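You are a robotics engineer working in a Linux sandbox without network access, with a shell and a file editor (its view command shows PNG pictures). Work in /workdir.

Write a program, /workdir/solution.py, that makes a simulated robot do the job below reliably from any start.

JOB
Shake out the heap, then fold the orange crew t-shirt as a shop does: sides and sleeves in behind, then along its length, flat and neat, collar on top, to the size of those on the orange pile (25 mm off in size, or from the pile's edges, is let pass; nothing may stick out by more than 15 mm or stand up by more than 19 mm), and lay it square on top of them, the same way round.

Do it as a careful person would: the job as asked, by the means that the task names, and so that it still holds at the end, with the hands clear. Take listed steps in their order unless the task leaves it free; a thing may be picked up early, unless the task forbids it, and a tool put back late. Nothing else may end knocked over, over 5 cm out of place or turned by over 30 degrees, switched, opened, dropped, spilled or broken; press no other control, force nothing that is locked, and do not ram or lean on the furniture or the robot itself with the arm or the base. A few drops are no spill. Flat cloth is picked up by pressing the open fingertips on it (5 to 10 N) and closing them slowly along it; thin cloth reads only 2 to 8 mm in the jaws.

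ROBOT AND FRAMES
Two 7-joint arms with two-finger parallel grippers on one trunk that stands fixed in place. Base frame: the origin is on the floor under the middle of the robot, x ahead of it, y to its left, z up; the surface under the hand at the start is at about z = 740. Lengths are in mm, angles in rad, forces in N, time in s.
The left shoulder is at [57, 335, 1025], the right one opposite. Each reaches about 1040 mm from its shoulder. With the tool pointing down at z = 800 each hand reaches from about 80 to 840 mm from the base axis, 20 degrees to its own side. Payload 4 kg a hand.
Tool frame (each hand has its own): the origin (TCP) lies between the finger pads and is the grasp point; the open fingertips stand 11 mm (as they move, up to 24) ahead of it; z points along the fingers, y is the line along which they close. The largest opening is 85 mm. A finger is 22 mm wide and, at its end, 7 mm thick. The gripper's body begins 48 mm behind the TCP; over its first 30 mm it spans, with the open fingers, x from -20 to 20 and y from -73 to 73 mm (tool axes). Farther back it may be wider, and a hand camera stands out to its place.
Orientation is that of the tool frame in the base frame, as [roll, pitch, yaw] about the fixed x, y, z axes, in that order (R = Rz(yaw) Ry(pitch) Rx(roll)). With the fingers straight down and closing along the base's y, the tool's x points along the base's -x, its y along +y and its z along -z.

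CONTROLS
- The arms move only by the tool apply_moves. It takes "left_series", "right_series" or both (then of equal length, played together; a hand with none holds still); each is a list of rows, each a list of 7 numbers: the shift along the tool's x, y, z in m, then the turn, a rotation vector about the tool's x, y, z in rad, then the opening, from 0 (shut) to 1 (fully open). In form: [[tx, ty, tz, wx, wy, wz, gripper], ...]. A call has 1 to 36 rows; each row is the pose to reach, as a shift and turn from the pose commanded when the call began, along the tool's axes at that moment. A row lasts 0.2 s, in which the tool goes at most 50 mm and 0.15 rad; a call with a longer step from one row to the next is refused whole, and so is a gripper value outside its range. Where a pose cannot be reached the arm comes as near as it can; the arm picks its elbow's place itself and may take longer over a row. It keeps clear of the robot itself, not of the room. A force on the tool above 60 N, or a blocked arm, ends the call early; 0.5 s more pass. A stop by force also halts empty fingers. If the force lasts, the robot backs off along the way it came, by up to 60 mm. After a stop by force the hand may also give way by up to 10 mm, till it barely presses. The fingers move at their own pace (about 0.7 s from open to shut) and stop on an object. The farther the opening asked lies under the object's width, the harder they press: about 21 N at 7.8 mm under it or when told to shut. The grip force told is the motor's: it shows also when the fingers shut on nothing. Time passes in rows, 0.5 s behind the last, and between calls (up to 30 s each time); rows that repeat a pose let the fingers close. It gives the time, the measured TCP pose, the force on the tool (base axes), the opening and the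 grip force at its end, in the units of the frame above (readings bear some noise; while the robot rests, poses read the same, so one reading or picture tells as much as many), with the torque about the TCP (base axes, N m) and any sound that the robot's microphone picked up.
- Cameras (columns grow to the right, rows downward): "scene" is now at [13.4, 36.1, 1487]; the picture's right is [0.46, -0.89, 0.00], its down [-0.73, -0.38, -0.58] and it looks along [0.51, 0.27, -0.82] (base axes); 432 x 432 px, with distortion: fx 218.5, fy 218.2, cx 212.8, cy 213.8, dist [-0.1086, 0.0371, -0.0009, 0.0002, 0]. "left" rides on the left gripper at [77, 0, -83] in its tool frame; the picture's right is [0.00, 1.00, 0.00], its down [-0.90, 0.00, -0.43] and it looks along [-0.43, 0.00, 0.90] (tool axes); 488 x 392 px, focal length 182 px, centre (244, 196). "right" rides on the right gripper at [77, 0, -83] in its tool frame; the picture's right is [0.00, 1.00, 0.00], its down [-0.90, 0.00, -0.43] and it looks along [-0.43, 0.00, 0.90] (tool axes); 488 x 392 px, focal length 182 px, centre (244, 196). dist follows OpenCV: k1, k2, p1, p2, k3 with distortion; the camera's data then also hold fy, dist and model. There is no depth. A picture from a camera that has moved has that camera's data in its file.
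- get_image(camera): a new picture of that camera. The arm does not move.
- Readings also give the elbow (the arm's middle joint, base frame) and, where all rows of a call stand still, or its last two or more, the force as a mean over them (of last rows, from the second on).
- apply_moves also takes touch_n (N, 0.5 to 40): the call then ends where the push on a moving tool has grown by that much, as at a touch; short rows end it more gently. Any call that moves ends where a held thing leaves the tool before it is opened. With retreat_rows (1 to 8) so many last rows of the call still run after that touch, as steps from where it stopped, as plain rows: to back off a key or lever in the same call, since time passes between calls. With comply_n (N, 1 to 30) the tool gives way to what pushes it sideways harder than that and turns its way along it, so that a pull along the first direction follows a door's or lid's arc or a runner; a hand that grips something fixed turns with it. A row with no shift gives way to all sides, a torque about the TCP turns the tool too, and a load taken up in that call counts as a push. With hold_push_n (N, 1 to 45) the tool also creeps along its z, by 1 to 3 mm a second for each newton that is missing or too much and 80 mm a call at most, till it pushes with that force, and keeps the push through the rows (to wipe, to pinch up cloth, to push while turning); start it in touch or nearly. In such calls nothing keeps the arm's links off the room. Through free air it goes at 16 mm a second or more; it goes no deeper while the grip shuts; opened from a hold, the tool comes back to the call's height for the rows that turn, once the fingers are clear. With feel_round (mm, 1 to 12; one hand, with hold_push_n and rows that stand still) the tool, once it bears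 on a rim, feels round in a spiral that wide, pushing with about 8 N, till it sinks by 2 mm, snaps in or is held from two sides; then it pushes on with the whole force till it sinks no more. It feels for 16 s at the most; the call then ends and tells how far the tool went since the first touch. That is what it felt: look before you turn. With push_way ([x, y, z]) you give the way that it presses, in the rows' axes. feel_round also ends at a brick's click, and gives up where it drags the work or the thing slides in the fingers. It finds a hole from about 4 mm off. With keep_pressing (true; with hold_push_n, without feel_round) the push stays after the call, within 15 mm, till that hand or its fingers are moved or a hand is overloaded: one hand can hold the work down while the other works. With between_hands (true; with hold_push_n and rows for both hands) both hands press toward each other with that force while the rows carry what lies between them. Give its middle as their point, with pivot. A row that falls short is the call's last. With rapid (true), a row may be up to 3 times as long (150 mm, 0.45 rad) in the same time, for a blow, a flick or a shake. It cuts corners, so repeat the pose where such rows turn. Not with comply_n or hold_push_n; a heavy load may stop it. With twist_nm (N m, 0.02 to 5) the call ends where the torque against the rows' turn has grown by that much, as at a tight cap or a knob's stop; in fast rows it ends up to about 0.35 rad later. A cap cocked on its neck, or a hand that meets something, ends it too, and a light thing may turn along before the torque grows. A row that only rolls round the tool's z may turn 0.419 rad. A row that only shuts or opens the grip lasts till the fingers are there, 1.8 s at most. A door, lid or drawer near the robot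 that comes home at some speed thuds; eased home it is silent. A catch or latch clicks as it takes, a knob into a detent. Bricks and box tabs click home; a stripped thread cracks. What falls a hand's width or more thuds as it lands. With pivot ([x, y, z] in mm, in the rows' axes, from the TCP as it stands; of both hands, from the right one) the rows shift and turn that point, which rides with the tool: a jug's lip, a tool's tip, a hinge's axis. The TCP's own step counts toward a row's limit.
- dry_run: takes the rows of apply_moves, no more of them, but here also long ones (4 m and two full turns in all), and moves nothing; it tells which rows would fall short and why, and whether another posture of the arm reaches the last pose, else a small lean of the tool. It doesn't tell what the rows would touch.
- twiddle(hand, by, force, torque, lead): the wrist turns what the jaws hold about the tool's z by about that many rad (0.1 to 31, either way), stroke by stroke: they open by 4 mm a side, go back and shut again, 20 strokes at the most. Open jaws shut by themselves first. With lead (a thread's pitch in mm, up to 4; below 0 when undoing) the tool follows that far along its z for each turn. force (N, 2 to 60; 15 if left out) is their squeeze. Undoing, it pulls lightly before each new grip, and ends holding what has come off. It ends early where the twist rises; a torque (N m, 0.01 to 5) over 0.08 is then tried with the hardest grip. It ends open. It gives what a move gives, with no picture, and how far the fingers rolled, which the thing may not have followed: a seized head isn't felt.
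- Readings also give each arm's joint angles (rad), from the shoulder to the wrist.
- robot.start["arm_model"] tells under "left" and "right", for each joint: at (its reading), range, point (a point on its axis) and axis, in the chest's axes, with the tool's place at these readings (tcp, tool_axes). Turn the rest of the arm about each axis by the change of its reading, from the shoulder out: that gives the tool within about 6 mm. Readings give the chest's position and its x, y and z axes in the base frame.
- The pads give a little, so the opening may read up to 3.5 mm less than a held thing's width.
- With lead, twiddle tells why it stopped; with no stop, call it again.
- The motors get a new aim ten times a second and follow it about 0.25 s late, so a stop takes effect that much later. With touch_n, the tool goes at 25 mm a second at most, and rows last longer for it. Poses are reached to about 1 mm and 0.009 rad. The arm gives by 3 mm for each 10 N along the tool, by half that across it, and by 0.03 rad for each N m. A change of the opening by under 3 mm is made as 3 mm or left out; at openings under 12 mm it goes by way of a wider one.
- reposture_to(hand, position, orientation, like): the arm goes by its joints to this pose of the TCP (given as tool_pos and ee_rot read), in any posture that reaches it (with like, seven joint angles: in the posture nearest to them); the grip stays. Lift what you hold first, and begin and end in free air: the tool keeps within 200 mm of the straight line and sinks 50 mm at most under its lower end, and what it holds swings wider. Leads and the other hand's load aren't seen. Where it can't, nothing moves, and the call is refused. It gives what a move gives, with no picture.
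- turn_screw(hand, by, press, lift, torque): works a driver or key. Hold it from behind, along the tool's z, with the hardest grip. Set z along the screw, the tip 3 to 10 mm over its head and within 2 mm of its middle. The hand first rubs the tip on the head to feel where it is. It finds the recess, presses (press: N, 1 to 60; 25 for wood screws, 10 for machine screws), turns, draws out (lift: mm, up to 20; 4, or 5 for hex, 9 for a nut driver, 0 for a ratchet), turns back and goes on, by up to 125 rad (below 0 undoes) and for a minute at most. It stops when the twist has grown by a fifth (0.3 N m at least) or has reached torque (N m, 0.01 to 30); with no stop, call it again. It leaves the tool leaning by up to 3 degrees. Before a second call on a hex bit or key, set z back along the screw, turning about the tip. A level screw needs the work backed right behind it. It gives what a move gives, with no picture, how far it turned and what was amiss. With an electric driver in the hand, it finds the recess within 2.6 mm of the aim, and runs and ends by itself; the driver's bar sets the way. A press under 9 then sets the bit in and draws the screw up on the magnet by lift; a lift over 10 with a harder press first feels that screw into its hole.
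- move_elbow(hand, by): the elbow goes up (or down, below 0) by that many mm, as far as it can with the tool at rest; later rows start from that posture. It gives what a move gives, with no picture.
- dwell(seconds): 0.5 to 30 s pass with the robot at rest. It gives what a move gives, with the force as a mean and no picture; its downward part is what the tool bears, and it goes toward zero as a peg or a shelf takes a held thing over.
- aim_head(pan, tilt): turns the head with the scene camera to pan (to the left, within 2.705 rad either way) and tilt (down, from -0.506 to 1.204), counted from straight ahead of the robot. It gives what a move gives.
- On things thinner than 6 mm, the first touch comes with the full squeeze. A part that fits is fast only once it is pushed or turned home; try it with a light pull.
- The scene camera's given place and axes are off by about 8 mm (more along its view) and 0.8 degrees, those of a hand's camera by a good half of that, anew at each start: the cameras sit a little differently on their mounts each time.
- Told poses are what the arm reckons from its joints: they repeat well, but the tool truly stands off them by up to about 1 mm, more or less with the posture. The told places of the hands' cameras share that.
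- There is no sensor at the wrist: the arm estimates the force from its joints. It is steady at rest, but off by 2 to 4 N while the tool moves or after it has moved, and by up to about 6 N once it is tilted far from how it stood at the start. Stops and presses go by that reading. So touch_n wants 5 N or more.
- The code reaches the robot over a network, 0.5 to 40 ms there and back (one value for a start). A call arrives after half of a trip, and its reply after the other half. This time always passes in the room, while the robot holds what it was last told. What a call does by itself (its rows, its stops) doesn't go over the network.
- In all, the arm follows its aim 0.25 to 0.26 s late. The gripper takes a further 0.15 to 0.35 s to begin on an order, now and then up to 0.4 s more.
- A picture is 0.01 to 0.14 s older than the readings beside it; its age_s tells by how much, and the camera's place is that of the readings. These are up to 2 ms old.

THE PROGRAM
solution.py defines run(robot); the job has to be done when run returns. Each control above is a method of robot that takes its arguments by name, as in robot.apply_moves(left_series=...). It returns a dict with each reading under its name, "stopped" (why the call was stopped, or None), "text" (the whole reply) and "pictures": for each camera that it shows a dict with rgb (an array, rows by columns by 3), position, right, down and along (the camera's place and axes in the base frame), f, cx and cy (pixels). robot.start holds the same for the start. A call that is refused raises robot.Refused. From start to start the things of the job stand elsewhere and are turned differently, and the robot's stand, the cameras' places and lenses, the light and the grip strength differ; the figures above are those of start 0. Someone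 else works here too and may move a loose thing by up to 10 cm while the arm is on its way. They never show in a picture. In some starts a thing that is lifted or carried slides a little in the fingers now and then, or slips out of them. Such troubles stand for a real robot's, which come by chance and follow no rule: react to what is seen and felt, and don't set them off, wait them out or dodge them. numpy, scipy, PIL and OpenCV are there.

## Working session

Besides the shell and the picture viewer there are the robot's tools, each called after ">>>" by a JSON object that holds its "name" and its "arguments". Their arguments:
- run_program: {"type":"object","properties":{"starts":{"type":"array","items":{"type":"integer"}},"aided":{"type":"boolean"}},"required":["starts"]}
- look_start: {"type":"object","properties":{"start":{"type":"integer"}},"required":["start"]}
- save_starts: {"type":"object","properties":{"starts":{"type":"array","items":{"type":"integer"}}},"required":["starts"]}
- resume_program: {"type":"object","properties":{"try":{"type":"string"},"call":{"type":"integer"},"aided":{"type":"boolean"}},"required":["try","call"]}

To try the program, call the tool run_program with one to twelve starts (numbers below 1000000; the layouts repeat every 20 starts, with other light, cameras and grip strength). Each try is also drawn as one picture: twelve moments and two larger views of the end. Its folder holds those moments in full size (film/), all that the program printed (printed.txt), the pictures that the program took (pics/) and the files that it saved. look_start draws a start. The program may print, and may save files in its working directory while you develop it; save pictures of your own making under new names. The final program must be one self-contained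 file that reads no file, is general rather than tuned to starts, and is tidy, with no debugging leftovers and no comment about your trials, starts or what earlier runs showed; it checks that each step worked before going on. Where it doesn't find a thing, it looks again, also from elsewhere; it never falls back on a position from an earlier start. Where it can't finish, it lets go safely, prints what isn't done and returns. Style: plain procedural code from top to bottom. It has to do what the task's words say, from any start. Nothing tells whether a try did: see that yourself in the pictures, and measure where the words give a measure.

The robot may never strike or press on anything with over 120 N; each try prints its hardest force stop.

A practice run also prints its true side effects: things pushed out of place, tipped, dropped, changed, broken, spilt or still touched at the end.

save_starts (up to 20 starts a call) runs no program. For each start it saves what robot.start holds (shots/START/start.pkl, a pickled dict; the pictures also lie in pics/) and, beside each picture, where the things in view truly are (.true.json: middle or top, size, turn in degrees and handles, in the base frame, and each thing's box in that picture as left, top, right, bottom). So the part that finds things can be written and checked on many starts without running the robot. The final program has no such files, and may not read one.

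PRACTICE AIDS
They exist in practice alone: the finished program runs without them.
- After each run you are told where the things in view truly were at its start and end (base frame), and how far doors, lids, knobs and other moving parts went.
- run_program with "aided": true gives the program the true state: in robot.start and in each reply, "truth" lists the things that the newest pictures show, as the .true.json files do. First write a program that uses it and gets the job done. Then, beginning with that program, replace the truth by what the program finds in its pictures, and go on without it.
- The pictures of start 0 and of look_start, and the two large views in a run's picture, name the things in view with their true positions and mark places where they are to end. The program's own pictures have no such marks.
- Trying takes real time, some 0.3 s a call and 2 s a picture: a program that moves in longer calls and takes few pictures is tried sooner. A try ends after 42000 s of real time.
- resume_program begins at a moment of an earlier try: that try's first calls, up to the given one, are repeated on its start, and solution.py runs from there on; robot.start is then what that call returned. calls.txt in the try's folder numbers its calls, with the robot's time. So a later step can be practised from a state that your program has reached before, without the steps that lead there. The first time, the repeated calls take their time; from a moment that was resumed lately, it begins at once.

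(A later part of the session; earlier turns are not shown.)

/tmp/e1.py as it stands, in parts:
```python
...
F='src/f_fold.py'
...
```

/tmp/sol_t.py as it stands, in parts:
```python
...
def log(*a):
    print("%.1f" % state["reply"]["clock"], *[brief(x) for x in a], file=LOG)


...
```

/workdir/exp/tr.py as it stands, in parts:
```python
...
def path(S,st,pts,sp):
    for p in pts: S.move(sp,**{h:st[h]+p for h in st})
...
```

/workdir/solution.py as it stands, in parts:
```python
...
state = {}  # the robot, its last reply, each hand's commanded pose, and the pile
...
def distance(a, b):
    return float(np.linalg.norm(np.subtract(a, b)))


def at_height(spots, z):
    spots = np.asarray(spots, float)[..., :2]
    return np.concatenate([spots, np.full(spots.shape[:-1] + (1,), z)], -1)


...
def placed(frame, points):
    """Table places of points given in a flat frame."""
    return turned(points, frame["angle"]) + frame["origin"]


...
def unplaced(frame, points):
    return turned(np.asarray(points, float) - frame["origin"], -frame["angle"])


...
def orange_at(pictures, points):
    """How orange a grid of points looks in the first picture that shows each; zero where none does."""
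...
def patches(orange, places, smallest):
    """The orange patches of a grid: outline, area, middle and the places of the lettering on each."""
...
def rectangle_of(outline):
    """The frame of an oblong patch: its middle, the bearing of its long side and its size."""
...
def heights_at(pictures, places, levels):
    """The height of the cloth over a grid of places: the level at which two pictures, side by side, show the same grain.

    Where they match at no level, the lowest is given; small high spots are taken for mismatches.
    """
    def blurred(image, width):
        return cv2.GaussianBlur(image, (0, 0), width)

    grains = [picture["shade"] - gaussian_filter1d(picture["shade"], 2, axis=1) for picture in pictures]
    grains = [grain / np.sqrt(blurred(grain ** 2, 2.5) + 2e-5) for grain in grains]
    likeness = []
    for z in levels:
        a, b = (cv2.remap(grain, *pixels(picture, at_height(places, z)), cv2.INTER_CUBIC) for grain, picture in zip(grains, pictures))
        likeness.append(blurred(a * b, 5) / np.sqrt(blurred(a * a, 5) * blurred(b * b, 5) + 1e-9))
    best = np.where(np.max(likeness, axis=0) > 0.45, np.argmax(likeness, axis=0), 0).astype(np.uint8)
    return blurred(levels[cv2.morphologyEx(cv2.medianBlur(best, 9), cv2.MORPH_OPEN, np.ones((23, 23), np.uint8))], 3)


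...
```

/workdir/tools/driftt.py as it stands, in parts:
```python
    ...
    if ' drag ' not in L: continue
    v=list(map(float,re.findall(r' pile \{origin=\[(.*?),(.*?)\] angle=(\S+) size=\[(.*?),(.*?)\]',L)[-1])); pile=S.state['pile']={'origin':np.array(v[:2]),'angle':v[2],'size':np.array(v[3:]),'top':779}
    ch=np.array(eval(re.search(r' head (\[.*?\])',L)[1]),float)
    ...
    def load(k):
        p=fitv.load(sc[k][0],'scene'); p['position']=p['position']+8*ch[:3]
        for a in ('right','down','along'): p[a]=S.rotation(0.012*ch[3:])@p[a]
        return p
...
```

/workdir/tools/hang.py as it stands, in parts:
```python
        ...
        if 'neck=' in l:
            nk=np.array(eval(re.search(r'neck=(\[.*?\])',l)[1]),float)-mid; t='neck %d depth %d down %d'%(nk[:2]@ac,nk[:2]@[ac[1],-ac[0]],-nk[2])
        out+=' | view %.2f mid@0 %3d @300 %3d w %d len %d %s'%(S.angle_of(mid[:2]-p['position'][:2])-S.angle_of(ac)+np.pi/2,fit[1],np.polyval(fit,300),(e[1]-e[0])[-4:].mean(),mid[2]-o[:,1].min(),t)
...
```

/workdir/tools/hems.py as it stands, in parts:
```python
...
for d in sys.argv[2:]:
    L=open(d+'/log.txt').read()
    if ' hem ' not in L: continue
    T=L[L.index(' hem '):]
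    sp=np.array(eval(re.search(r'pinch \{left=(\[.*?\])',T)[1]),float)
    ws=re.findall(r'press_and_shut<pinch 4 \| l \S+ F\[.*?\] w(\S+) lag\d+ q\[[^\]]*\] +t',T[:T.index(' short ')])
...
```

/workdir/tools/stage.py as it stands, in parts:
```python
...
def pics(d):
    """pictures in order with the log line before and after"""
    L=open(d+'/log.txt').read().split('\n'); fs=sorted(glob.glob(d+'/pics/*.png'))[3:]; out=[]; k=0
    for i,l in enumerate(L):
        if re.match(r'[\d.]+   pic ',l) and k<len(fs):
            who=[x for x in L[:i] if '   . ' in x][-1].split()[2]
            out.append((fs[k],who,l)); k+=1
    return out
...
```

View /workdir/view/s246.png

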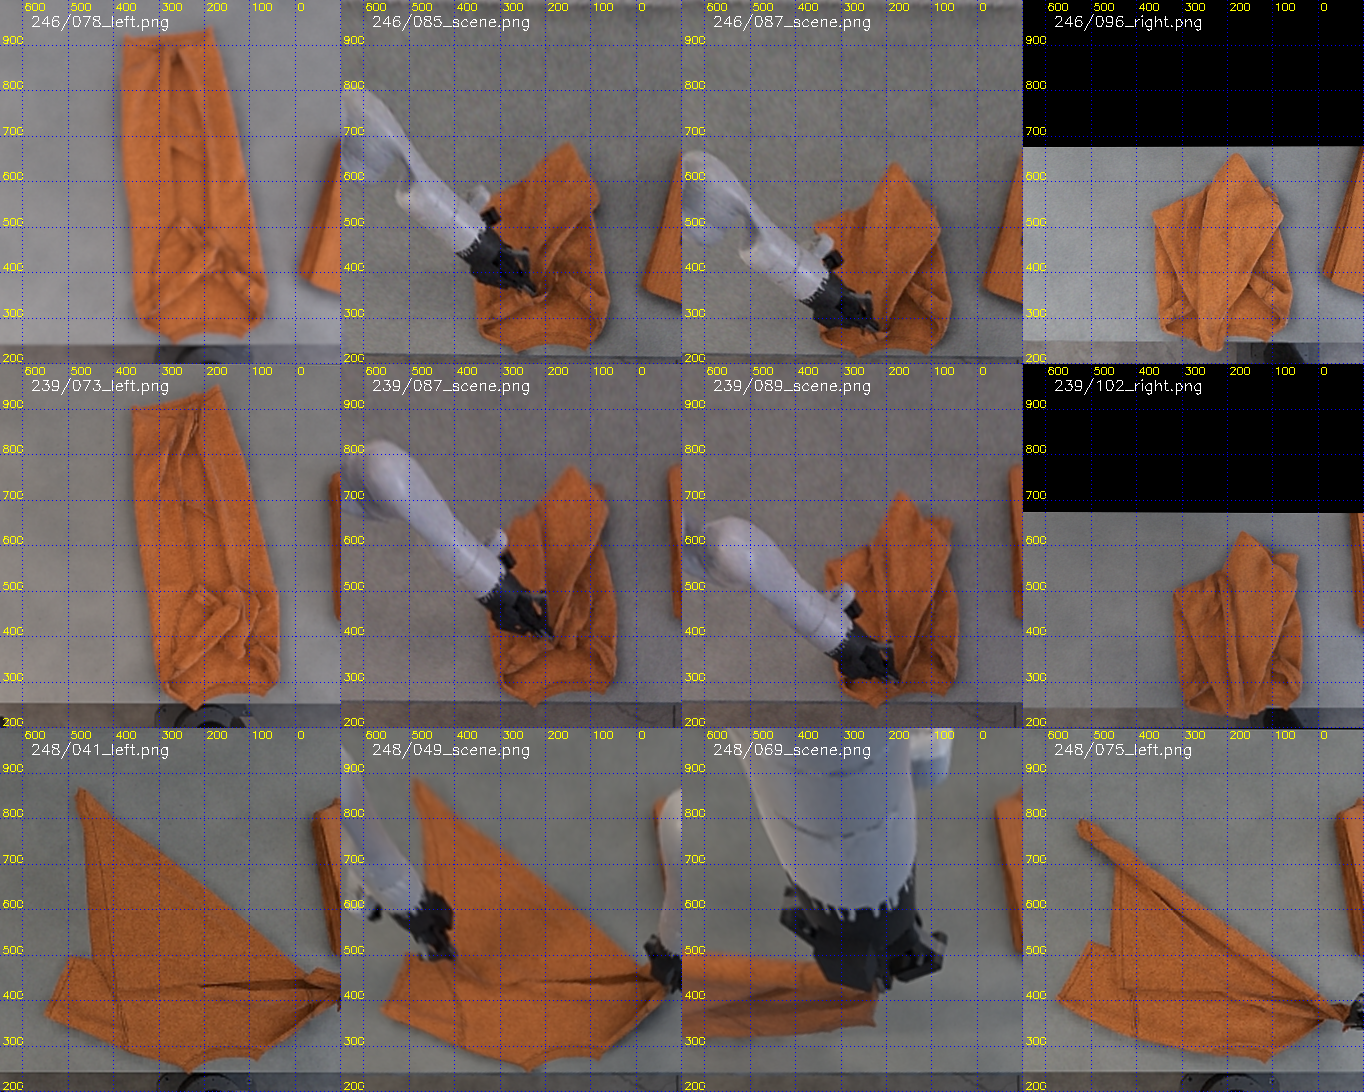

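```bash
cd /workdir && ls runs | cut -c1-3 | sort | uniq -c | tr '\n' ' '; echo; grep -H -E "left the tool|SETBACK" runs/01[2-9]_*/log.txt runs/020_*/log.txt | sed -E 's/ F\[[^]]*\]//g; s/ q\[[^]]*\]//g; s/the commanded pose is now the measured one//; s#runs/##; s#/log.txt##' | cut -c1-210
```

```text
      1 002       1 003      12 004      12 005       1 006       1 007       4 009      12 010      12 011      12 012      12 013      12 014      12 015      12 016      12 017      12 018      12 019      12 020 
012_start136:65.1 SETBACK the shirt did not open flat
012_start139:56.1 SETBACK a move was refused: the controller broke the call off; the robot may have moved
012_start142:66.3 SETBACK the shirt did not open flat
012_start147:72.0 SETBACK a move was stopped: stopped in row 19 (left hand): the force on the tool passed its limit at 60 N (the readings are from after the stop); 
013_start151:121.4 SETBACK a hand could not get to its place
013_start152:115.4 SETBACK a hand could not get to its place
013_start153:93.3 SETBACK a side does not lie out for folding
013_start154:118.6 SETBACK a hand could not get to its place
013_start157:77.6 SETBACK the shirt did not open flat
014_start167:72.1   . swing_over<open_flap 14 | l [713,228,1032] w0.0 lag308 stopped in row 8 (left hand): the held thing left the tool;  t2826
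014_start167:72.1 SETBACK a move was stopped: stopped in row 8 (left hand): the held thing left the tool; 
014_start169:70.1   . swing_over<open_flap 15 | l [727,216,1019] w0.4 lag287 stopped in row 9 (left hand): the held thing left the tool;  t3452
014_start169:70.1 SETBACK a move was stopped: stopped in row 9 (left hand): the held thing left the tool; 
014_start170:166.4 SETBACK a hand could not get to its place
014_start171:97.2   . press_and_shut<pinch 2 | l [848,375,771] w3.4 lag6 | r [850,177,766] w3.0 lag3 stopped in row 2 (left hand): the held thing left the tool;  t5208
014_start171:97.2 SETBACK a move was stopped: stopped in row 2 (left hand): the held thing left the tool; 
015_start177:100.9 SETBACK a hand could not get to its place
015_start182:184.8 SETBACK a hand could not get to its place
016_start186:116.1   . swing_over<fold_over 8 | l [452,338,832] w0.0 lag149 | r [442,145,832] w2.4 lag158 stopped in row 3 (left hand): the held thing left the tool;  t5810
016_start186:116.1 SETBACK a move was stopped: stopped in row 3 (left hand): the held thing left the tool; 
016_start186:120.2 SETBACK a fold did not give the size that it should
016_start197:99.2   . press_and_shut<pinch 2 | l [895,354,769] w3.6 lag4 | r [916,165,765] w5.6 lag4 stopped in row 2 (left hand): the held thing left the tool;  t4993
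017_start200:114.5 SETBACK a hand could not get to its place
017_start200:119.5 SETBACK a fold did not give the size that it should
017_start202:79.2 SETBACK the shirt did not open flat
017_start203:111.5 SETBACK a hand could not get to its place
017_start203:116.9 SETBACK a fold did not give the size that it should
017_start204:74.7 SETBACK the shirt did not open flat
017_start207:102.8 SETBACK a hand could not get to its place
017_start207:108.1 SETBACK a fold did not give the size that it should
017_start208:114.2 SETBACK a hand could not get to its place
017_start208:120.2 SETBACK a fold did not give the size that it should
017_start210:115.9 SETBACK a hand could not get to its place
017_start210:120.6 SETBACK a fold did not give the size that it should
018_start219:99.0 SETBACK the folded corner could not be pinched alone
018_start222:67.6   . swing_over<open_flap 14 | l [910,93,808] w0.0 lag2 stopped in row 14 (left hand): the held thing left the tool;  t4298
018_start222:67.6 SETBACK a move was stopped: stopped in row 14 (left hand): the held thing left the tool; 
018_start227:168.4   . pat_flat<run 12 | r [413,-401,838] w21.3 lag173 stopped in row 5 (right hand): the held thing left the tool;  t8013
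019_start230:163.6   . pat_flat<run 11 | r [605,-149,860] w65.1 lag42 stopped in row 3 (right hand): the held thing left the tool;  t7911
019_start238:72.2 SETBACK the shirt did not open flat
019_start238:140.4 SETBACK the shirt did not open flat
020_start245:149.5   . pat_flat<run 11 | r [566,-138,857] w65.3 lag84 stopped in row 3 (right hand): the held thing left the tool;  t6951
020_start245:163.0   . pat_flat<run 12 | r [643,-143,858] w65.3 lag104 stopped in row 3 (right hand): the held thing left the tool;  t7516
020_start246:128.2 SETBACK the fold is crooked
020_start246:133.4 SETBACK the fold is crooked
020_start248:68.0   . swing_over<open_flap 14 | l [814,146,953] w0.8 lag184 stopped in row 9 (left hand): the held thing left the tool;  t3516
020_start248:68.0 SETBACK a move was stopped: stopped in row 9 (left hand): the held thing left the tool; 
```

```bash
cd /workdir && python3 - <<'EOF'
import re,glob
rows=[]
for d in sorted(glob.glob('runs/01[4-9]_*')+glob.glob('runs/020_*')):
    L=open(d+'/log.txt').read().split('\n')
    for i,l in enumerate(L):
        if '. swing_over<open_flap' in l and 'swing_over<open_flap' not in L[i-1]:
            prev=[x for x in L[:i] if re.search(r'\. (press_and_shut|pinch_flap|pinch)',x)][-1]
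            w0=float(re.search(r'\| l .*? w(\S+)',prev)[1])
            ls=[x for x in L[i:i+3] if 'swing_over<open_flap' in x]
            w1=float(re.search(r'\| l .*? w(\S+)',ls[-1])[1])
            rows.append((w0,w1,d[5:8]+'/'+d[-3:],'SLIP' if any('left the tool' in x for x in ls) else '',re.search(r'F(\[.*?\])',ls[-1])[1]))
for r in sorted(rows): print(*r)
EOF
grep -v " pic " runs/018_start222/log.txt | sed -n '/ flap /,$p' | cut -c1-200 | head -12
```

```text
1.5 0.0 014/167 SLIP [2, 2, 0]
1.5 0.4 014/169 SLIP [0, 0, -1]
1.9 1.9 014/171  [-3, 0, 0]
1.9 1.9 017/203  [-3, 0, -1]
1.9 1.9 018/225  [0, 1, 2]
1.9 1.9 020/241  [0, 0, 2]
2.0 0.8 020/248 SLIP [0, -1, 0]
2.0 1.6 019/231  [1, 1, 0]
2.0 2.0 014/166  [-4, -1, 1]
2.0 2.0 015/172  [-1, 1, 1]
2.0 2.0 015/180  [-2, 1, -1]
2.0 2.0 015/183  [-2, 0, -2]
2.0 2.0 017/206  [-1, 0, 0]
2.0 2.0 018/215  [-2, 0, 1]
2.0 2.0 020/244  [-4, -2, 1]
2.1 2.1 015/182  [-4, -2, 1]
2.1 2.1 016/188  [-2, 0, 0]
2.1 2.1 016/190  [0, 1, 0]
2.1 2.1 017/208  [-4, -3, 0]
2.1 2.1 018/218  [-2, 0, 2]
2.2 2.2 017/207  [-2, 0, 0]
2.3 1.9 019/239  [-4, -1, -1]
2.3 2.1 018/227  [-2, 0, -1]
2.3 2.3 015/177  [-3, 0, 0]
2.3 2.3 016/191  [-1, 0, 2]
2.4 1.9 014/168  [-3, 3, 0]
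2.4 2.0 014/167  [0, 2, -1]
2.4 2.0 016/186  [-2, 1, 2]
2.4 2.0 018/213  [-1, -2, 0]
2.4 2.1 015/174  [0, -1, -1]
2.4 2.4 014/170  [-3, -1, 0]
2.4 2.4 015/173  [-4, 3, -2]
2.4 2.4 016/185  [-2, 1, -1]
2.4 2.4 016/189  [-4, 2, 1]
2.4 2.4 017/200  [-1, 0, 0]
2.4 2.4 017/201  [-2, 1, -1]
2.4 2.4 017/211  [0, -1, -1]
2.4 2.4 019/232  [-2, -2, 2]
2.4 2.4 019/234  [0, -2, 0]
2.4 2.4 020/240  [2, -2, -1]
2.4 2.4 020/247  [-2, -1, 1]
2.4 2.7 019/230  [-1, -1, 2]
2.6 1.9 020/245  [-2, 0, -1]
2.6 2.6 020/251  [-1, -1, 0]
2.7 2.4 014/161  [0, -1, -1]
2.7 2.7 014/164  [0, 0, -1]
2.8 2.4 019/236  [-1, 0, -1]
2.8 2.8 014/169  [-2, 3, -2]
2.8 2.8 015/176  [-3, -1, -2]
2.8 2.8 015/178  [-5, 0, -1]
2.8 2.8 016/196  [-4, -1, -1]
2.8 2.8 019/228  [0, -2, 0]
2.8 2.8 019/233  [0, -1, -1]
2.9 2.4 018/212  [-1, -2, -4]
2.9 2.9 014/163  [-3, 1, 0]
2.9 2.9 018/216  [-2, -1, -1]
2.9 2.9 018/226  [-3, 0, -1]
2.9 2.9 019/229  [-2, -1, 2]
2.9 2.9 019/237  [-1, -2, -1]
2.9 2.9 020/246  [-3, -2, -2]
3.0 3.0 016/187  [-5, 2, 1]
3.0 3.0 017/205  [-2, 0, -2]
3.2 2.9 017/204  [-1, -1, 1]
3.2 2.9 020/242  [-1, 1, 0]
3.2 3.2 014/162  [-3, -1, -1]
3.2 3.2 016/198  [-4, -1, 0]
3.5 0.0 018/222 SLIP [2, 3, 0]
3.5 2.9 014/160  [-3, -4, 2]
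3.5 3.5 017/210  [-3, 0, -1]
3.5 3.5 018/214  [-3, 0, 2]
3.5 3.5 019/235  [-3, 1, 1]
3.6 3.3 020/243  [-1, -1, 0]
3.6 3.6 016/197  [-3, -2, 0]
3.6 3.6 018/217  [-3, 0, 1]
3.6 3.6 019/238  [0, 0, 0]
3.6 3.6 020/250  [-1, -2, 2]
3.8 3.5 016/195  [-4, 0, 0]
3.9 3.6 016/184  [-2, 0, 0]
4.0 4.0 017/209  [-2, 0, 0]
4.0 4.0 019/238  [0, 0, 0]
5.2 4.8 015/179  [-1, 1, -2]
5.2 4.8 017/202  [-5, -4, -1]
5.5 5.2 020/249  [-2, 0, 0]
58.1 flap 210 483
58.1 pinch [441,402] 0 0
61.5   . press_and_shut<pinch_flap 9 | l [442,403,772] F[1, 2, -2] w25.1 lag1 q[-0.3, 0.6, -0.1, 2.0, 0.2, 0.5, -1.5]  t3875
63.0   . press_and_shut<pinch_flap 2 | l [442,403,770] F[2, 2, 0] w3.5 lag1 q[-0.3, 0.6, -0.1, 2.0, 0.2, 0.5, -1.5]  t3990
64.3   . press_and_shut<pinch_flap 4 | l [442,402,795] F[2, 0, -2] w3.5 lag1 q[-0.3, 0.6, -0.1, 2.0, 0.1, 0.5, -1.4]  t4090
67.6   . swing_over<open_flap 14 | l [910,93,808] F[2, 3, 0] w0.0 lag2 q[0.2, 1.3, -0.4, 0.6, 0.6, 0.7, -0.2] stopped in row 14 (left hand): the held thing left the tool; the commanded pose is now the
67.6 SETBACK a move was stopped: stopped in row 14 (left hand): the held thing left the tool; the commanded pose is now the measured one
70.3   . let_go<free_hands 4 | l [910,92,907] F[2, 2, 1] w40.0 lag2 q[0.2, 1.2, -0.5, 0.5, 0.5, 0.9, -0.1]  t4424
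74.5   . take_lowest_point<lay_from_far_ends 11 | l [520,640,1080] F[2, 3, 0] w40.0 lag0 q[-0.8, 0.5, -0.4, 1.1, 0.2, 1.4, -0.1] | r [452,256,1545] F[1, 1, 2] w5.7 lag2 q[0.9, 0.3, -0.1, 0.9, 0.1, 0.4
78.1   . shake<take_lowest_point 6 | r [452,257,1545] F[0, 2, 3] w5.7 lag2 q[0.9, 0.3, -0.2, 0.9, 0.2, 0.4, -0.1]  t4833
78.1 hang right 697
81.2   . take_lowest_point<lay_from_far_ends 12 | l [476,211,1033] F[2, 2, -2] w84.8 lag1 q[-0.5, 0.1, -0.8, 1.9, 0.1, 0.7, -0.1] | r [833,82,1261] F[2, 1, 3] w5.7 lag2 q[0.5, 0.7, 0.0, 1.1, 0.1, -0.1
```

```bash
cd /workdir && cat tools/truebox.py; grep -m2 " pic right" runs/020_start240/log.txt | cut -c1-900; grep " pic right" runs/020_start240/log.txt | tail -n 1 | cut -c1-2500; ls shots 2>/dev/null | head -3; ls start0/pics; cat start0/pics/*scene*.json | head -c 1500
```

```text
"""truebox.py NAME DIRS: first and last picture of the pile with the true boxes"""
import sys,re,glob; sys.path[:0]=['/workdir/tools']
import numpy as np, cv2, vz
from stage import pics
cols=[]
for d in sys.argv[2:]:
    s=int(d.split('start')[1])
    import json
    T=[t for t in json.load(open('/workdir/shots/%d/pics/000_scene.true.json'%(s%20)))['things'] if t['name'].startswith('folded')] if 0 else None
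    L=open(d+'/log.txt').read()
    B=re.findall(r'centre=\[([-\d.]+),([-\d.]+),[-\d.]+\] size=\[286,372,20\] yaw=([-\d.]+)',L)[-2:]
    B=np.array(B,float); o=B[0,:2]; a=np.radians(B[0,2]+90)
    P=[f for f,w,_ in pics(d) if f.endswith('right.png') and re.search('picture_from_above',w)]
    row=[]
    for f,z in ((P[0] if len(P)<4 else [f for f,w,_ in pics(d) if 'picture_from_above<find_pile' in w][0],775),(P[-1],795)):
        U,V=np.meshgrid(np.arange(230,-230,-1.0),np.arange(190,-190,-1.0),indexing='ij')
        X=o[0]+np.cos(a)*U-np.sin(a)*V; Y=o[1]+np.sin(a)*U+np.cos(a)*V
        pic=vz.load(f); uv=np.nan_to_num(vz.project(pic,np.stack([X,Y,np.full_like(X,z)],-1)),nan=-9).astype(np.float32)
        im=cv2.remap(pic['rgb'],uv[...,0],uv[...,1],cv2.INTER_CUBIC)
        for b,c in zip(B,((0,255,255),(0,0,255))):
            t=np.radians(b[2]+90); R=np.array([[np.cos(t),np.sin(t)],[-np.sin(t),np.cos(t)]])
            q=np.array([[186,143],[186,-143],[-186,-143],[-186,143]])@R+b[:2]-o
            q=q@np.array([[np.cos(a),-np.sin(a)],[np.sin(a),np.cos(a)]])
            cv2.polylines(im,[np.c_[190-q[:,1],230-q[:,0]].round().astype(np.int32)],True,c,1)
        cv2.putText(im,d[-3:],(5,14),0,.5,(255,255,255)); row.append(im)
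    cols.append(np.vstack(row))
n=4
while len(cols)%n and len(cols)>n: cols.append(cols[0]*0)
vz.save(np.vstack([np.hstack(cols[i:i+n]) for i in range(0,len(cols),n)]),sys.argv[1])
5.8   pic right {centre=[447,253,784] corners=[[357,323,743],[381,108,747],[555,181,750],[510,328,801]] top_z=884 own_corners=[[353,245,743],[457,271,742],[366,128,752],[378,312,741]] lies_open=0.12 neck=[556,221,744]}
6.8   pic right {centre=[447,253,784] corners=[[357,323,743],[381,108,747],[555,181,750],[510,328,801]] top_z=884 own_corners=[[353,245,743],[457,271,742],[366,128,752],[378,312,741]] lies_open=0.12 neck=[556,221,744]}
182.4   pic right {centre=[563,-189,791] corners=[[396,-300,794],[715,-335,788],[726,-41,784],[419,-61,796]] top_z=814 own_corners=[[746,-88,784],[692,-291,781],[648,-208,796],[604,-225,784]] lies_open=0.28 neck=[734,-204,781]} {centre=[540,-535,761] size=[58,81,43] yaw=-90 tilt=0 foot_top_z=[740,783]} {centre=[665,-558,784] size=[6.00,88,72] yaw=-90 tilt=0 foot_top_z=[748,820]} {centre=[535,-625,776] size=[56,56,72] yaw=90 tilt=0 foot_top_z=[740,812]} {centre=[665,-600,784] size=[6.00,88,72] yaw=-90 tilt=0 foot_top_z=[748,820]} {centre=[665,-642,784] size=[6.00,88,72] yaw=-90 tilt=0 foot_top_z=[748,820]} {centre=[588,-189,769] size=[286,372,20] yaw=-91 tilt=0 foot_top_z=[760,779]} {centre=[605,-187,749] size=[286,372,20] yaw=-94 tilt=0 foot_top_z=[736,762]}
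0
1
10
000_left.json
000_left.png
000_right.json
000_right.png
000_scene.json
000_scene.png
{"position": [13.4, 36.1, 1487.0], "right": [0.4609, -0.8875, 0.0], "down": [-0.7257, -0.3769, -0.5755], "along": [0.5108, 0.2653, -0.8178], "f": 218.5, "cx": 212.8, "cy": 213.8, "fy": 218.2, "dist": [-0.1086, 0.0371, -0.0009, 0.0002, 0], "model": "radial", "age_s": 0.047}
```

```bash
cd /workdir && python3 tools/truebox.py tb runs/020_start242 runs/020_start243 runs/020_start249 runs/020_start245
```

```text
(no output)
```

View /workdir/view/tb.png

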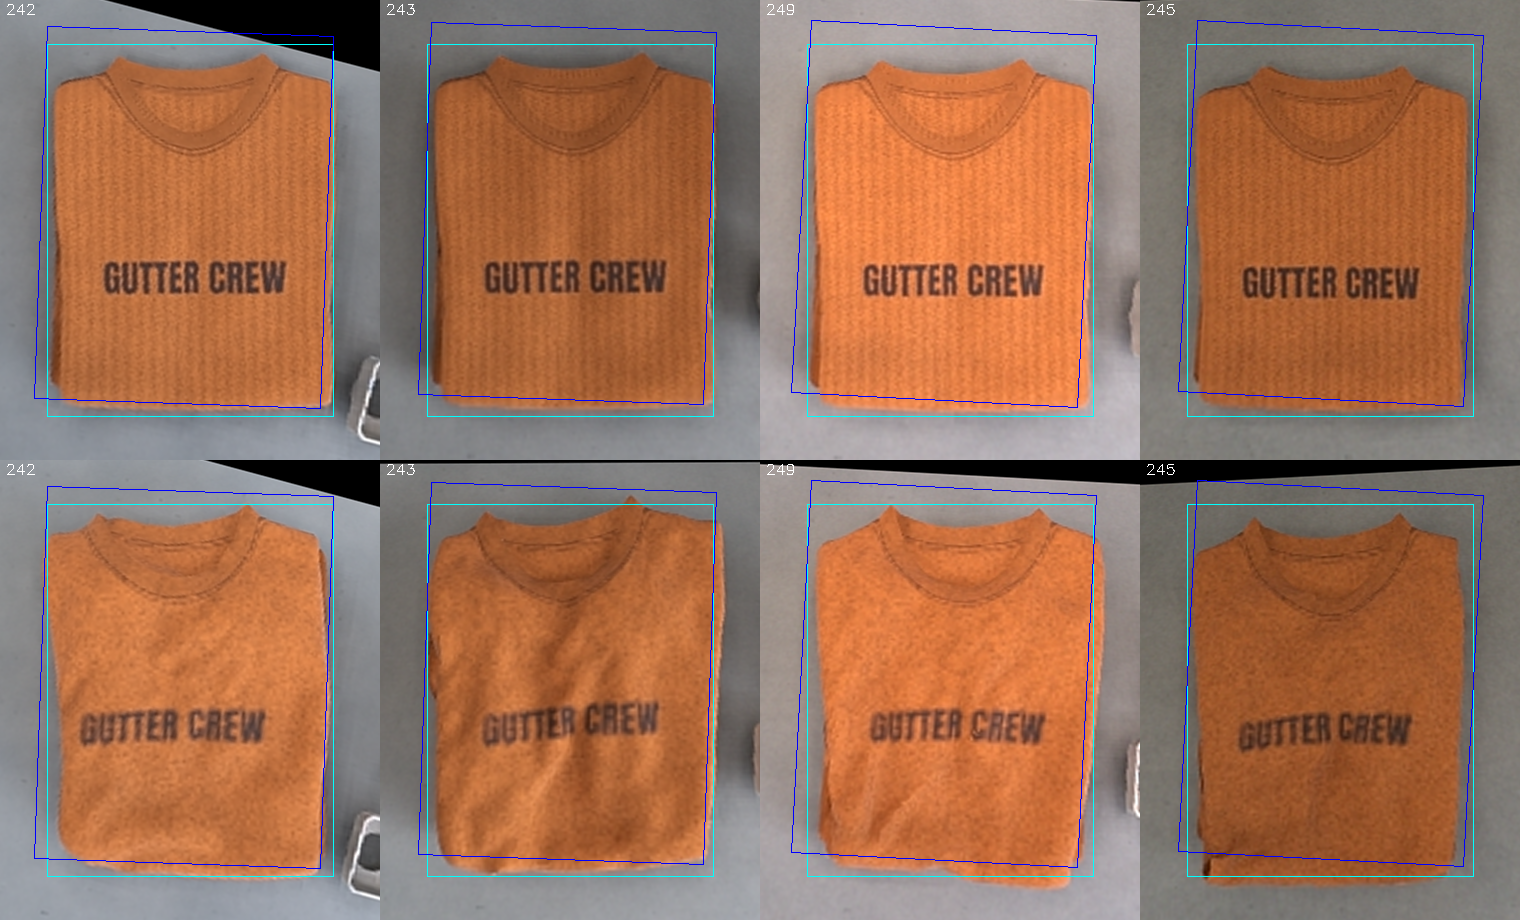

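```bash
cd /workdir && cat > tools/final.py <<'EOF'
"""final.py DIRS: final extents (scale-corrected, in the true frame of the pile) and what led to them"""
import sys,re,glob,json,os,cv2,numpy as np
ds=[os.path.abspath(d) for d in sys.argv[1:]]; os.chdir('/tmp/w1'); sys.path[:0]=['/workdir','/workdir/tools']
import solution as S, fitv
from stage import pics
S.GRID2=np.stack(np.meshgrid(np.arange(250,1050,1.0),np.arange(-600,100,1.0),indexing='ij'),-1)
def outline(f,z,near):
    p=fitv.load(f,'right'); F=S.patches(S.orange_at([p],S.at_height(S.GRID2,z)),S.GRID2,40000)
    return min(F,key=lambda q:S.distance(q['middle'],near))['outline']
R=[]
for d in ds:
    L=open(d+'/log.txt').read()
    if ' END ' not in L: continue
    P=pics(d)
    v=list(map(float,re.findall(r' pile \{origin=\[(.*?),(.*?)\] angle=(\S+) size=\[(.*?),(.*?)\]',L)[-1]))
    bare=[f for f,w,l in P if w.startswith('picture_from_above<find')][-1]; last=[f for f,w,l in P if w.startswith('picture_from_above<over')][-1]
    fr=S.rectangle_of(outline(bare,772,v[:2])); s=np.mean(fr['size']/[352,273])
    o=S.unplaced(fr,outline(last,786,v[:2]))/s
    near=-np.median(o[(o[:,0]<-120)&(np.abs(o[:,1])<95),0]); nearx=-o[:,0].min(); far=o[:,0].max()
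    sd=lambda sg,a,b: np.median(sg*o[(o[:,0]>a)&(o[:,0]<b)&(sg*o[:,1]>0),1])
    l=[l for f,w,l in P if f==last][0]; neck=None
    B=re.search(r'centre=\[([-\d.]+),([-\d.]+),769\] size=\[286,372,20\] yaw=([-\d.]+)',l)
    if B:
        b=np.array(B.groups(),float); T={'origin':b[:2],'angle':np.radians(b[2]+90)}
        neck=S.unplaced(T,eval(re.search(r'neck=(\[.*?\])',l)[1])[:2])
    pk=re.findall(r' packet \[(\S+),(\S+)\] \[(\S+),(\S+)\] \{left=(\S+) right=(\S+)\} (\S+)',L)[-1]; pk=np.array(pk,float)
    T=L[L.rfind(' packet '):]
    w=re.findall(r'<lift_onto_pile|lift_onto_pile<',T) and re.search(r'\. lift_onto_pile<.*?\| l .*? w(\S+) .*?\| r .*? w(\S+) ',T).groups()
    n=len(re.findall(' askew ',T)); npin=len(re.findall(r' pinch \{',T)); dr=re.findall(r' drag (\S+)',T)[0]
    print('%s/%s s %.3f Lt %3.0f Wt %3.0f | near %3.0f max %3.0f far %3.0f neck %4.0f L %3.0f gain %3.0f | left %3.0f %3.0f max %3.0f right %3.0f %3.0f max %3.0f W %3.0f gain %3.0f| w %s lays %d pinches %d drag %s'%(d[-12:-9],d[-3:],s,pk[6]/s,(pk[3]-pk[2])/s,near,nearx,far,neck[0] if neck is not None else 0,near+(neck[0]+17 if neck is not None else far),near+(neck[0]+17 if neck is not None else far)-pk[6]/s,
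      sd(1,-140,-60),sd(1,60,130),o[:,1].max(),sd(-1,-140,-60),sd(-1,60,130),-o[:,1].min(),sd(1,60,130)+sd(-1,60,130),sd(1,60,130)+sd(-1,60,130)-(pk[3]-pk[2])/s,w,n,npin,dr))
EOF
python3 tools/final.py runs/019_start??? runs/020_start???
```

```text
019/228 s 0.994 Lt 338 Wt 275 | near 170 max 173 far 198 neck  175 L 362 gain  24 | left 140 149 max 151 right 140 142 max 146 W 291 gain  16| w ('6.0', '6.8') lays 1 pinches 1 drag 65
019/229 s 0.983 Lt 335 Wt 257 | near 171 max 177 far 211 neck  196 L 384 gain  49 | left 134 159 max 162 right 134 144 max 145 W 302 gain  45| w ('7.9', '7.9') lays 3 pinches 1 drag 65
019/230 s 0.988 Lt 342 Wt 276 | near 191 max 193 far 185 neck  169 L 376 gain  34 | left 138 139 max 143 right 132 134 max 135 W 273 gain  -4| w ('8.1', '6.8') lays 1 pinches 1 drag 65
019/231 s 1.003 Lt 339 Wt 277 | near 170 max 171 far 204 neck  194 L 381 gain  42 | left 143 164 max 168 right 137 161 max 162 W 325 gain  48| w ('6.6', '6.6') lays 3 pinches 1 drag 65
019/232 s 1.010 Lt 341 Wt 279 | near 170 max 176 far 203 neck  186 L 373 gain  33 | left 140 162 max 164 right 138 135 max 140 W 298 gain  19| w ('6.8', '6.4') lays 2 pinches 1 drag 14
019/233 s 1.004 Lt 349 Wt 269 | near 183 max 198 far 194 neck  170 L 370 gain  21 | left 137 160 max 162 right 145 133 max 148 W 293 gain  24| w ('9.2', '6.7') lays 1 pinches 1 drag 64
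019/234 s 1.003 Lt 330 Wt 265 | near 170 max 171 far 199 neck  182 L 369 gain  39 | left 140 155 max 163 right 131 135 max 138 W 290 gain  25| w ('7.6', '6.0') lays 1 pinches 2 drag 65
019/235 s 1.031 Lt 331 Wt 264 | near 184 max 186 far 173 neck  155 L 356 gain  25 | left 148 172 max 173 right 135 146 max 149 W 317 gain  54| w ('7.0', '7.0') lays 2 pinches 1 drag 65
019/236 s 0.981 Lt 329 Wt 263 | near 180 max 183 far 173 neck  151 L 349 gain  20 | left 136 141 max 142 right 133 133 max 136 W 273 gain  11| w ('7.1', '7.1') lays 1 pinches 1 drag 65
019/237 s 0.979 Lt 325 Wt 263 | near 170 max 174 far 194 neck  173 L 360 gain  35 | left 134 157 max 161 right 133 146 max 147 W 303 gain  40| w ('7.2', '8.0') lays 2 pinches 1 drag 65
019/239 s 0.983 Lt 331 Wt 273 | near 178 max 212 far 230 neck  180 L 374 gain  44 | left 163 217 max 224 right 132 134 max 135 W 350 gain  78| w ('6.8', '7.2') lays 1 pinches 2 drag 65
020/240 s 0.997 Lt 332 Wt 259 | near 188 max 192 far 173 neck  146 L 351 gain  19 | left 133 150 max 154 right 134 150 max 151 W 300 gain  41| w ('7.6', '8.1') lays 2 pinches 1 drag 65
020/241 s 1.022 Lt 352 Wt 272 | near 172 max 175 far 198 neck  188 L 377 gain  25 | left 135 155 max 156 right 134 150 max 155 W 306 gain  34| w ('6.5', '6.8') lays 1 pinches 1 drag 65
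020/242 s 1.010 Lt 342 Wt 259 | near 184 max 187 far 188 neck  168 L 368 gain  27 | left 133 149 max 151 right 131 132 max 135 W 281 gain  22| w ('6.4', '6.7') lays 1 pinches 1 drag 65
020/243 s 1.009 Lt 346 Wt 270 | near 179 max 182 far 196 neck  169 L 365 gain  19 | left 139 146 max 147 right 139 150 max 151 W 296 gain  27| w ('6.9', '6.9') lays 1 pinches 1 drag 65
020/244 s 0.984 Lt 331 Wt 268 | near 178 max 181 far 178 neck  158 L 352 gain  21 | left 134 154 max 158 right 131 146 max 147 W 300 gain  32| w ('6.4', '6.0') lays 1 pinches 1 drag 65
020/245 s 0.983 Lt 344 Wt 281 | near 192 max 195 far 192 neck  168 L 377 gain  33 | left 133 143 max 144 right 135 138 max 139 W 281 gain   0| w ('9.3', '7.0') lays 1 pinches 1 drag 65
020/247 s 1.033 Lt 365 Wt 278 | near 178 max 182 far 204 neck  198 L 393 gain  28 | left 135 138 max 153 right 145 153 max 154 W 291 gain  13| w ('6.0', '7.2') lays 1 pinches 1 drag 65
020/249 s 1.004 Lt 340 Wt 269 | near 178 max 193 far 192 neck  173 L 368 gain  28 | left 133 139 max 141 right 134 152 max 152 W 291 gain  22| w ('7.6', '7.9') lays 1 pinches 1 drag 65
020/250 s 1.007 Lt 344 Wt 265 | near 188 max 194 far 178 neck  151 L 356 gain  12 | left 139 153 max 154 right 129 133 max 134 W 286 gain  21| w ('7.6', '7.2') lays 1 pinches 1 drag 65
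020/251 s 1.026 Lt 351 Wt 274 | near 187 max 193 far 204 neck  186 L 390 gain  39 | left 135 160 max 162 right 138 136 max 139 W 296 gain  22| w ('7.6', '6.9') lays 1 pinches 1 drag 65
```

```bash
cd /workdir && cat tools/bumpt.py; for s in 241 245 251; do grep -E " (heights|bumps) " runs/020_start$s/log.txt | cut -c1-200; grep -o "^[0-9.]* .*top_z=[0-9]* own" runs/020_start$s/log.txt | tail -n 9 | sed -E 's/pic.*corners=/ /' | cut -c1-150; done
```

```text
"""bumpt.py NAME DIRS: the program's own height maps of the laid shirt, all rounds"""
import sys,re,glob,json,os,cv2,numpy as np
ds=[os.path.abspath(d) for d in sys.argv[2:]]; os.chdir('/tmp/w1'); sys.path[:0]=['/workdir','/workdir/tools']
import solution as S, fitv
from stage import pics
ims=[]
for d in ds:
    P=[(f,l) for f,w,l in pics(d) if 'bumps_on' in w and f.endswith('right.png')]; L=open(d+'/log.txt').read()
    if len(P)<2: continue
    v=list(map(float,re.findall(r' pile \{origin=\[(.*?),(.*?)\] angle=(\S+) size=\[(.*?),(.*?)\]',L)[-1])); pile=S.state['pile']={'origin':np.array(v[:2]),'angle':v[2],'size':np.array(v[3:]),'top':779}
    col=[]; out=d[-3:]
    for k in range(0,min(len(P)-1,6),2):
        ps=[fitv.load(f,'right') for f,l in P[k:k+2]]
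        places=S.placed(pile,np.stack(np.meshgrid(np.arange(-165,150,1.5),np.arange(-112,113,1.5),indexing='ij'),-1))
        h=S.heights_at(ps,places,779+np.arange(-10,70,2.0))
        t=re.search(r'top_z=(\d+)',P[k][1]); out+=' | med %.0f max %.0f true %s'%(np.median(h),h.max(),t and t[1])
        col.append(cv2.applyColorMap(np.clip((h[::-1,::-1]-785)/45*255,0,255).astype(np.uint8),cv2.COLORMAP_TURBO))
    col+=[0*col[0]]*(3-len(col)); im=np.vstack(col); cv2.putText(im,d[-3:],(3,14),0,.5,(255,255,255)); ims.append(im); print(out)
cv2.imwrite('/workdir/view/%s.png'%sys.argv[1],np.hstack(ims))
145.1 heights [791,809,820,823]
145.1 bumps [[59,-53,14],[83,-19,10],[-44,111,10],[93,-77,10],[-3.00,100,9]]
159.0 heights [795,807,814,815]
159.0 bumps [[59,-48,8],[67,112,8],[16,-49,6.02],[-165,-112,6.01],[-145,-74,6.01]]
172.1 heights [791,805,813,813]
172.1 bumps [[-60,112,8],[48,-61,8],[72,-26,8],[87,-77,7.95],[30,-22,6.70]]
135.2    [[485,-163,813],[528,-400,795],[862,-369,778],[796,-65,777]] top_z=827 own
143.3    [[482,-160,803],[530,-401,789],[862,-369,776],[796,-65,777]] top_z=824 own
145.1    [[482,-160,803],[530,-401,789],[862,-369,776],[796,-65,777]] top_z=824 own
157.8    [[484,-156,803],[531,-402,791],[863,-368,774],[793,-64,776]] top_z=822 own
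159.0    [[484,-156,803],[531,-402,791],[863,-368,774],[793,-64,776]] top_z=822 own
170.9    [[484,-156,803],[531,-403,784],[863,-368,774],[795,-63,775]] top_z=822 own
172.1    [[484,-156,803],[531,-403,784],[863,-368,774],[795,-63,775]] top_z=822 own
173.2    [[484,-156,803],[531,-403,784],[863,-368,774],[795,-63,775]] top_z=822 own
175.9    [[484,-156,803],[531,-403,784],[863,-368,774],[795,-63,775]] top_z=822 own
131.0 heights [774,793,808,811]
131.0 bumps [[34,-40,18],[65,-10,16],[15,-2.50,14],[72,-60,13],[0.00,-64,12]]
143.9 heights [774,790,802,803]
143.9 bumps [[-126,96,13],[35,-38,13],[-85,110,11],[18,111,11],[-44,111,11]]
157.2 heights [773,789,800,801]
157.2 bumps [[-165,105,12],[31,-35,12],[18,111,10],[55,-70,10],[-126,89,9]]
170.8 heights [774,790,800,803]
170.8 bumps [[35,-38,13],[11,-4.00,10],[9,111,9],[54,-1.00,9],[42,84,8]]
131.0    [[430,-313,796],[772,-346,788],[776,-79,789],[433,-79,806]] top_z=828 own
142.6    [[430,-313,797],[772,-345,790],[775,-79,789],[434,-78,805]] top_z=825 own
143.9    [[430,-313,797],[772,-345,790],[775,-79,789],[434,-78,805]] top_z=825 own
156.0    [[430,-313,797],[771,-345,791],[774,-77,789],[444,-66,807]] top_z=820 own
157.2    [[430,-313,797],[771,-345,791],[774,-77,789],[444,-66,807]] top_z=820 own
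169.6    [[430,-313,797],[771,-344,792],[774,-76,789],[440,-65,801]] top_z=818 own
170.8    [[430,-313,797],[771,-344,792],[774,-76,789],[440,-65,801]] top_z=818 own
171.9    [[430,-313,797],[771,-344,792],[774,-76,789],[440,-65,801]] top_z=818 own
175.2    [[430,-313,797],[771,-344,792],[774,-76,789],[440,-65,801]] top_z=818 own
142.1 heights [800,812,823,827]
142.1 bumps [[-165,109,15],[-123,112,13],[30,112,13],[-10,100,11],[57,-2.50,11]]
155.1 heights [796,809,815,819]
155.1 bumps [[-165,109,10],[-123,112,10],[-165,-112,8.00],[24,112,8.00],[54,5.00,6.00]]
169.0 heights [796,808,813,815]
169.0 bumps [[27,112,7.35],[-165,112,7.35],[-123,112,5.35],[44,2.00,5.35],[52,-112,5.35]]
131.3    [[446,-202,818],[456,-435,817],[786,-453,791],[774,-154,777]] top_z=824 own
141.1    [[439,-200,806],[451,-436,809],[787,-453,790],[775,-154,775]] top_z=826 own
142.1    [[439,-200,806],[451,-436,809],[787,-453,790],[775,-154,775]] top_z=826 own
153.3    [[438,-193,796],[452,-436,810],[789,-447,784],[774,-155,772]] top_z=820 own
155.1    [[438,-193,796],[452,-436,810],[789,-447,784],[774,-155,772]] top_z=820 own
167.8    [[437,-193,795],[448,-439,795],[789,-447,784],[774,-155,772]] top_z=817 own
169.0    [[437,-193,795],[448,-439,795],[789,-447,784],[774,-155,772]] top_z=817 own
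170.1    [[437,-193,795],[448,-439,795],[789,-447,784],[774,-155,772]] top_z=817 own
172.7    [[437,-193,795],[448,-439,795],[789,-447,784],[774,-155,772]] top_z=817 own
```

```bash
cd /workdir && cat > tools/wide.py <<'EOF'
"""wide.py NAME DIRS: last height map over the whole packet, without the opening filter, and the side view"""
import sys,re,glob,json,os,cv2,numpy as np
ds=[os.path.abspath(d) for d in sys.argv[2:]]; os.chdir('/tmp/w1'); sys.path[:0]=['/workdir','/workdir/tools']
import solution as S, fitv, inspect
from stage import pics
src=inspect.getsource(S.heights_at).replace('(23, 23)','(%d, %d)'%((int(os.environ.get('K',7)),)*2)); exec(src,S.__dict__)
ims=[]
for d in ds:
    A=pics(d); P=[(f,l) for f,w,l in A if 'bumps_on' in w and f.endswith('right.png')]; L=open(d+'/log.txt').read()
    if len(P)<2: continue
    v=list(map(float,re.findall(r' pile \{origin=\[(.*?),(.*?)\] angle=(\S+) size=\[(.*?),(.*?)\]',L)[-1])); pile=S.state['pile']={'origin':np.array(v[:2]),'angle':v[2],'size':np.array(v[3:]),'top':779}
    ps=[fitv.load(f,'right') for f,l in P[-2:]]; s=np.mean(pile['size']/[352,273])
    for p in ps: p['position']=p['position']+[0,0,458*(1/s-1)]
    places=S.placed(pile,np.stack(np.meshgrid(np.arange(-200,210,1.5),np.arange(-170,171,1.5),indexing='ij'),-1))
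    h=S.heights_at(ps,places,779+np.arange(-10,70,2.0)); t=re.search(r'top_z=(\d+)',P[-1][1])
    im=cv2.applyColorMap(np.clip((h[::-1,::-1]-785)/45*255,0,255).astype(np.uint8),cv2.COLORMAP_TURBO)
    cv2.rectangle(im,(39,40),(188,250),(255,255,255),1)
    cv2.putText(im,'%s %s %.0f'%(d[-3:],t and t[1],np.percentile(h,99.7)),(3,14),0,.5,(255,255,255))
    f=cv2.imread(A[-1][0])[40:300,60:430]; f=cv2.resize(f,(im.shape[1],160)); ims.append(np.vstack([im,f]))
n=6; ims+=[0*ims[0]]*(-len(ims)%n)
cv2.imwrite('/workdir/view/%s.png'%sys.argv[1],np.vstack([np.hstack(ims[i:i+n]) for i in range(0,len(ims),n)]))
EOF
python3 tools/wide.py wide runs/020_start??? runs/019_start228 runs/019_start232
```

```text
(no output)
```

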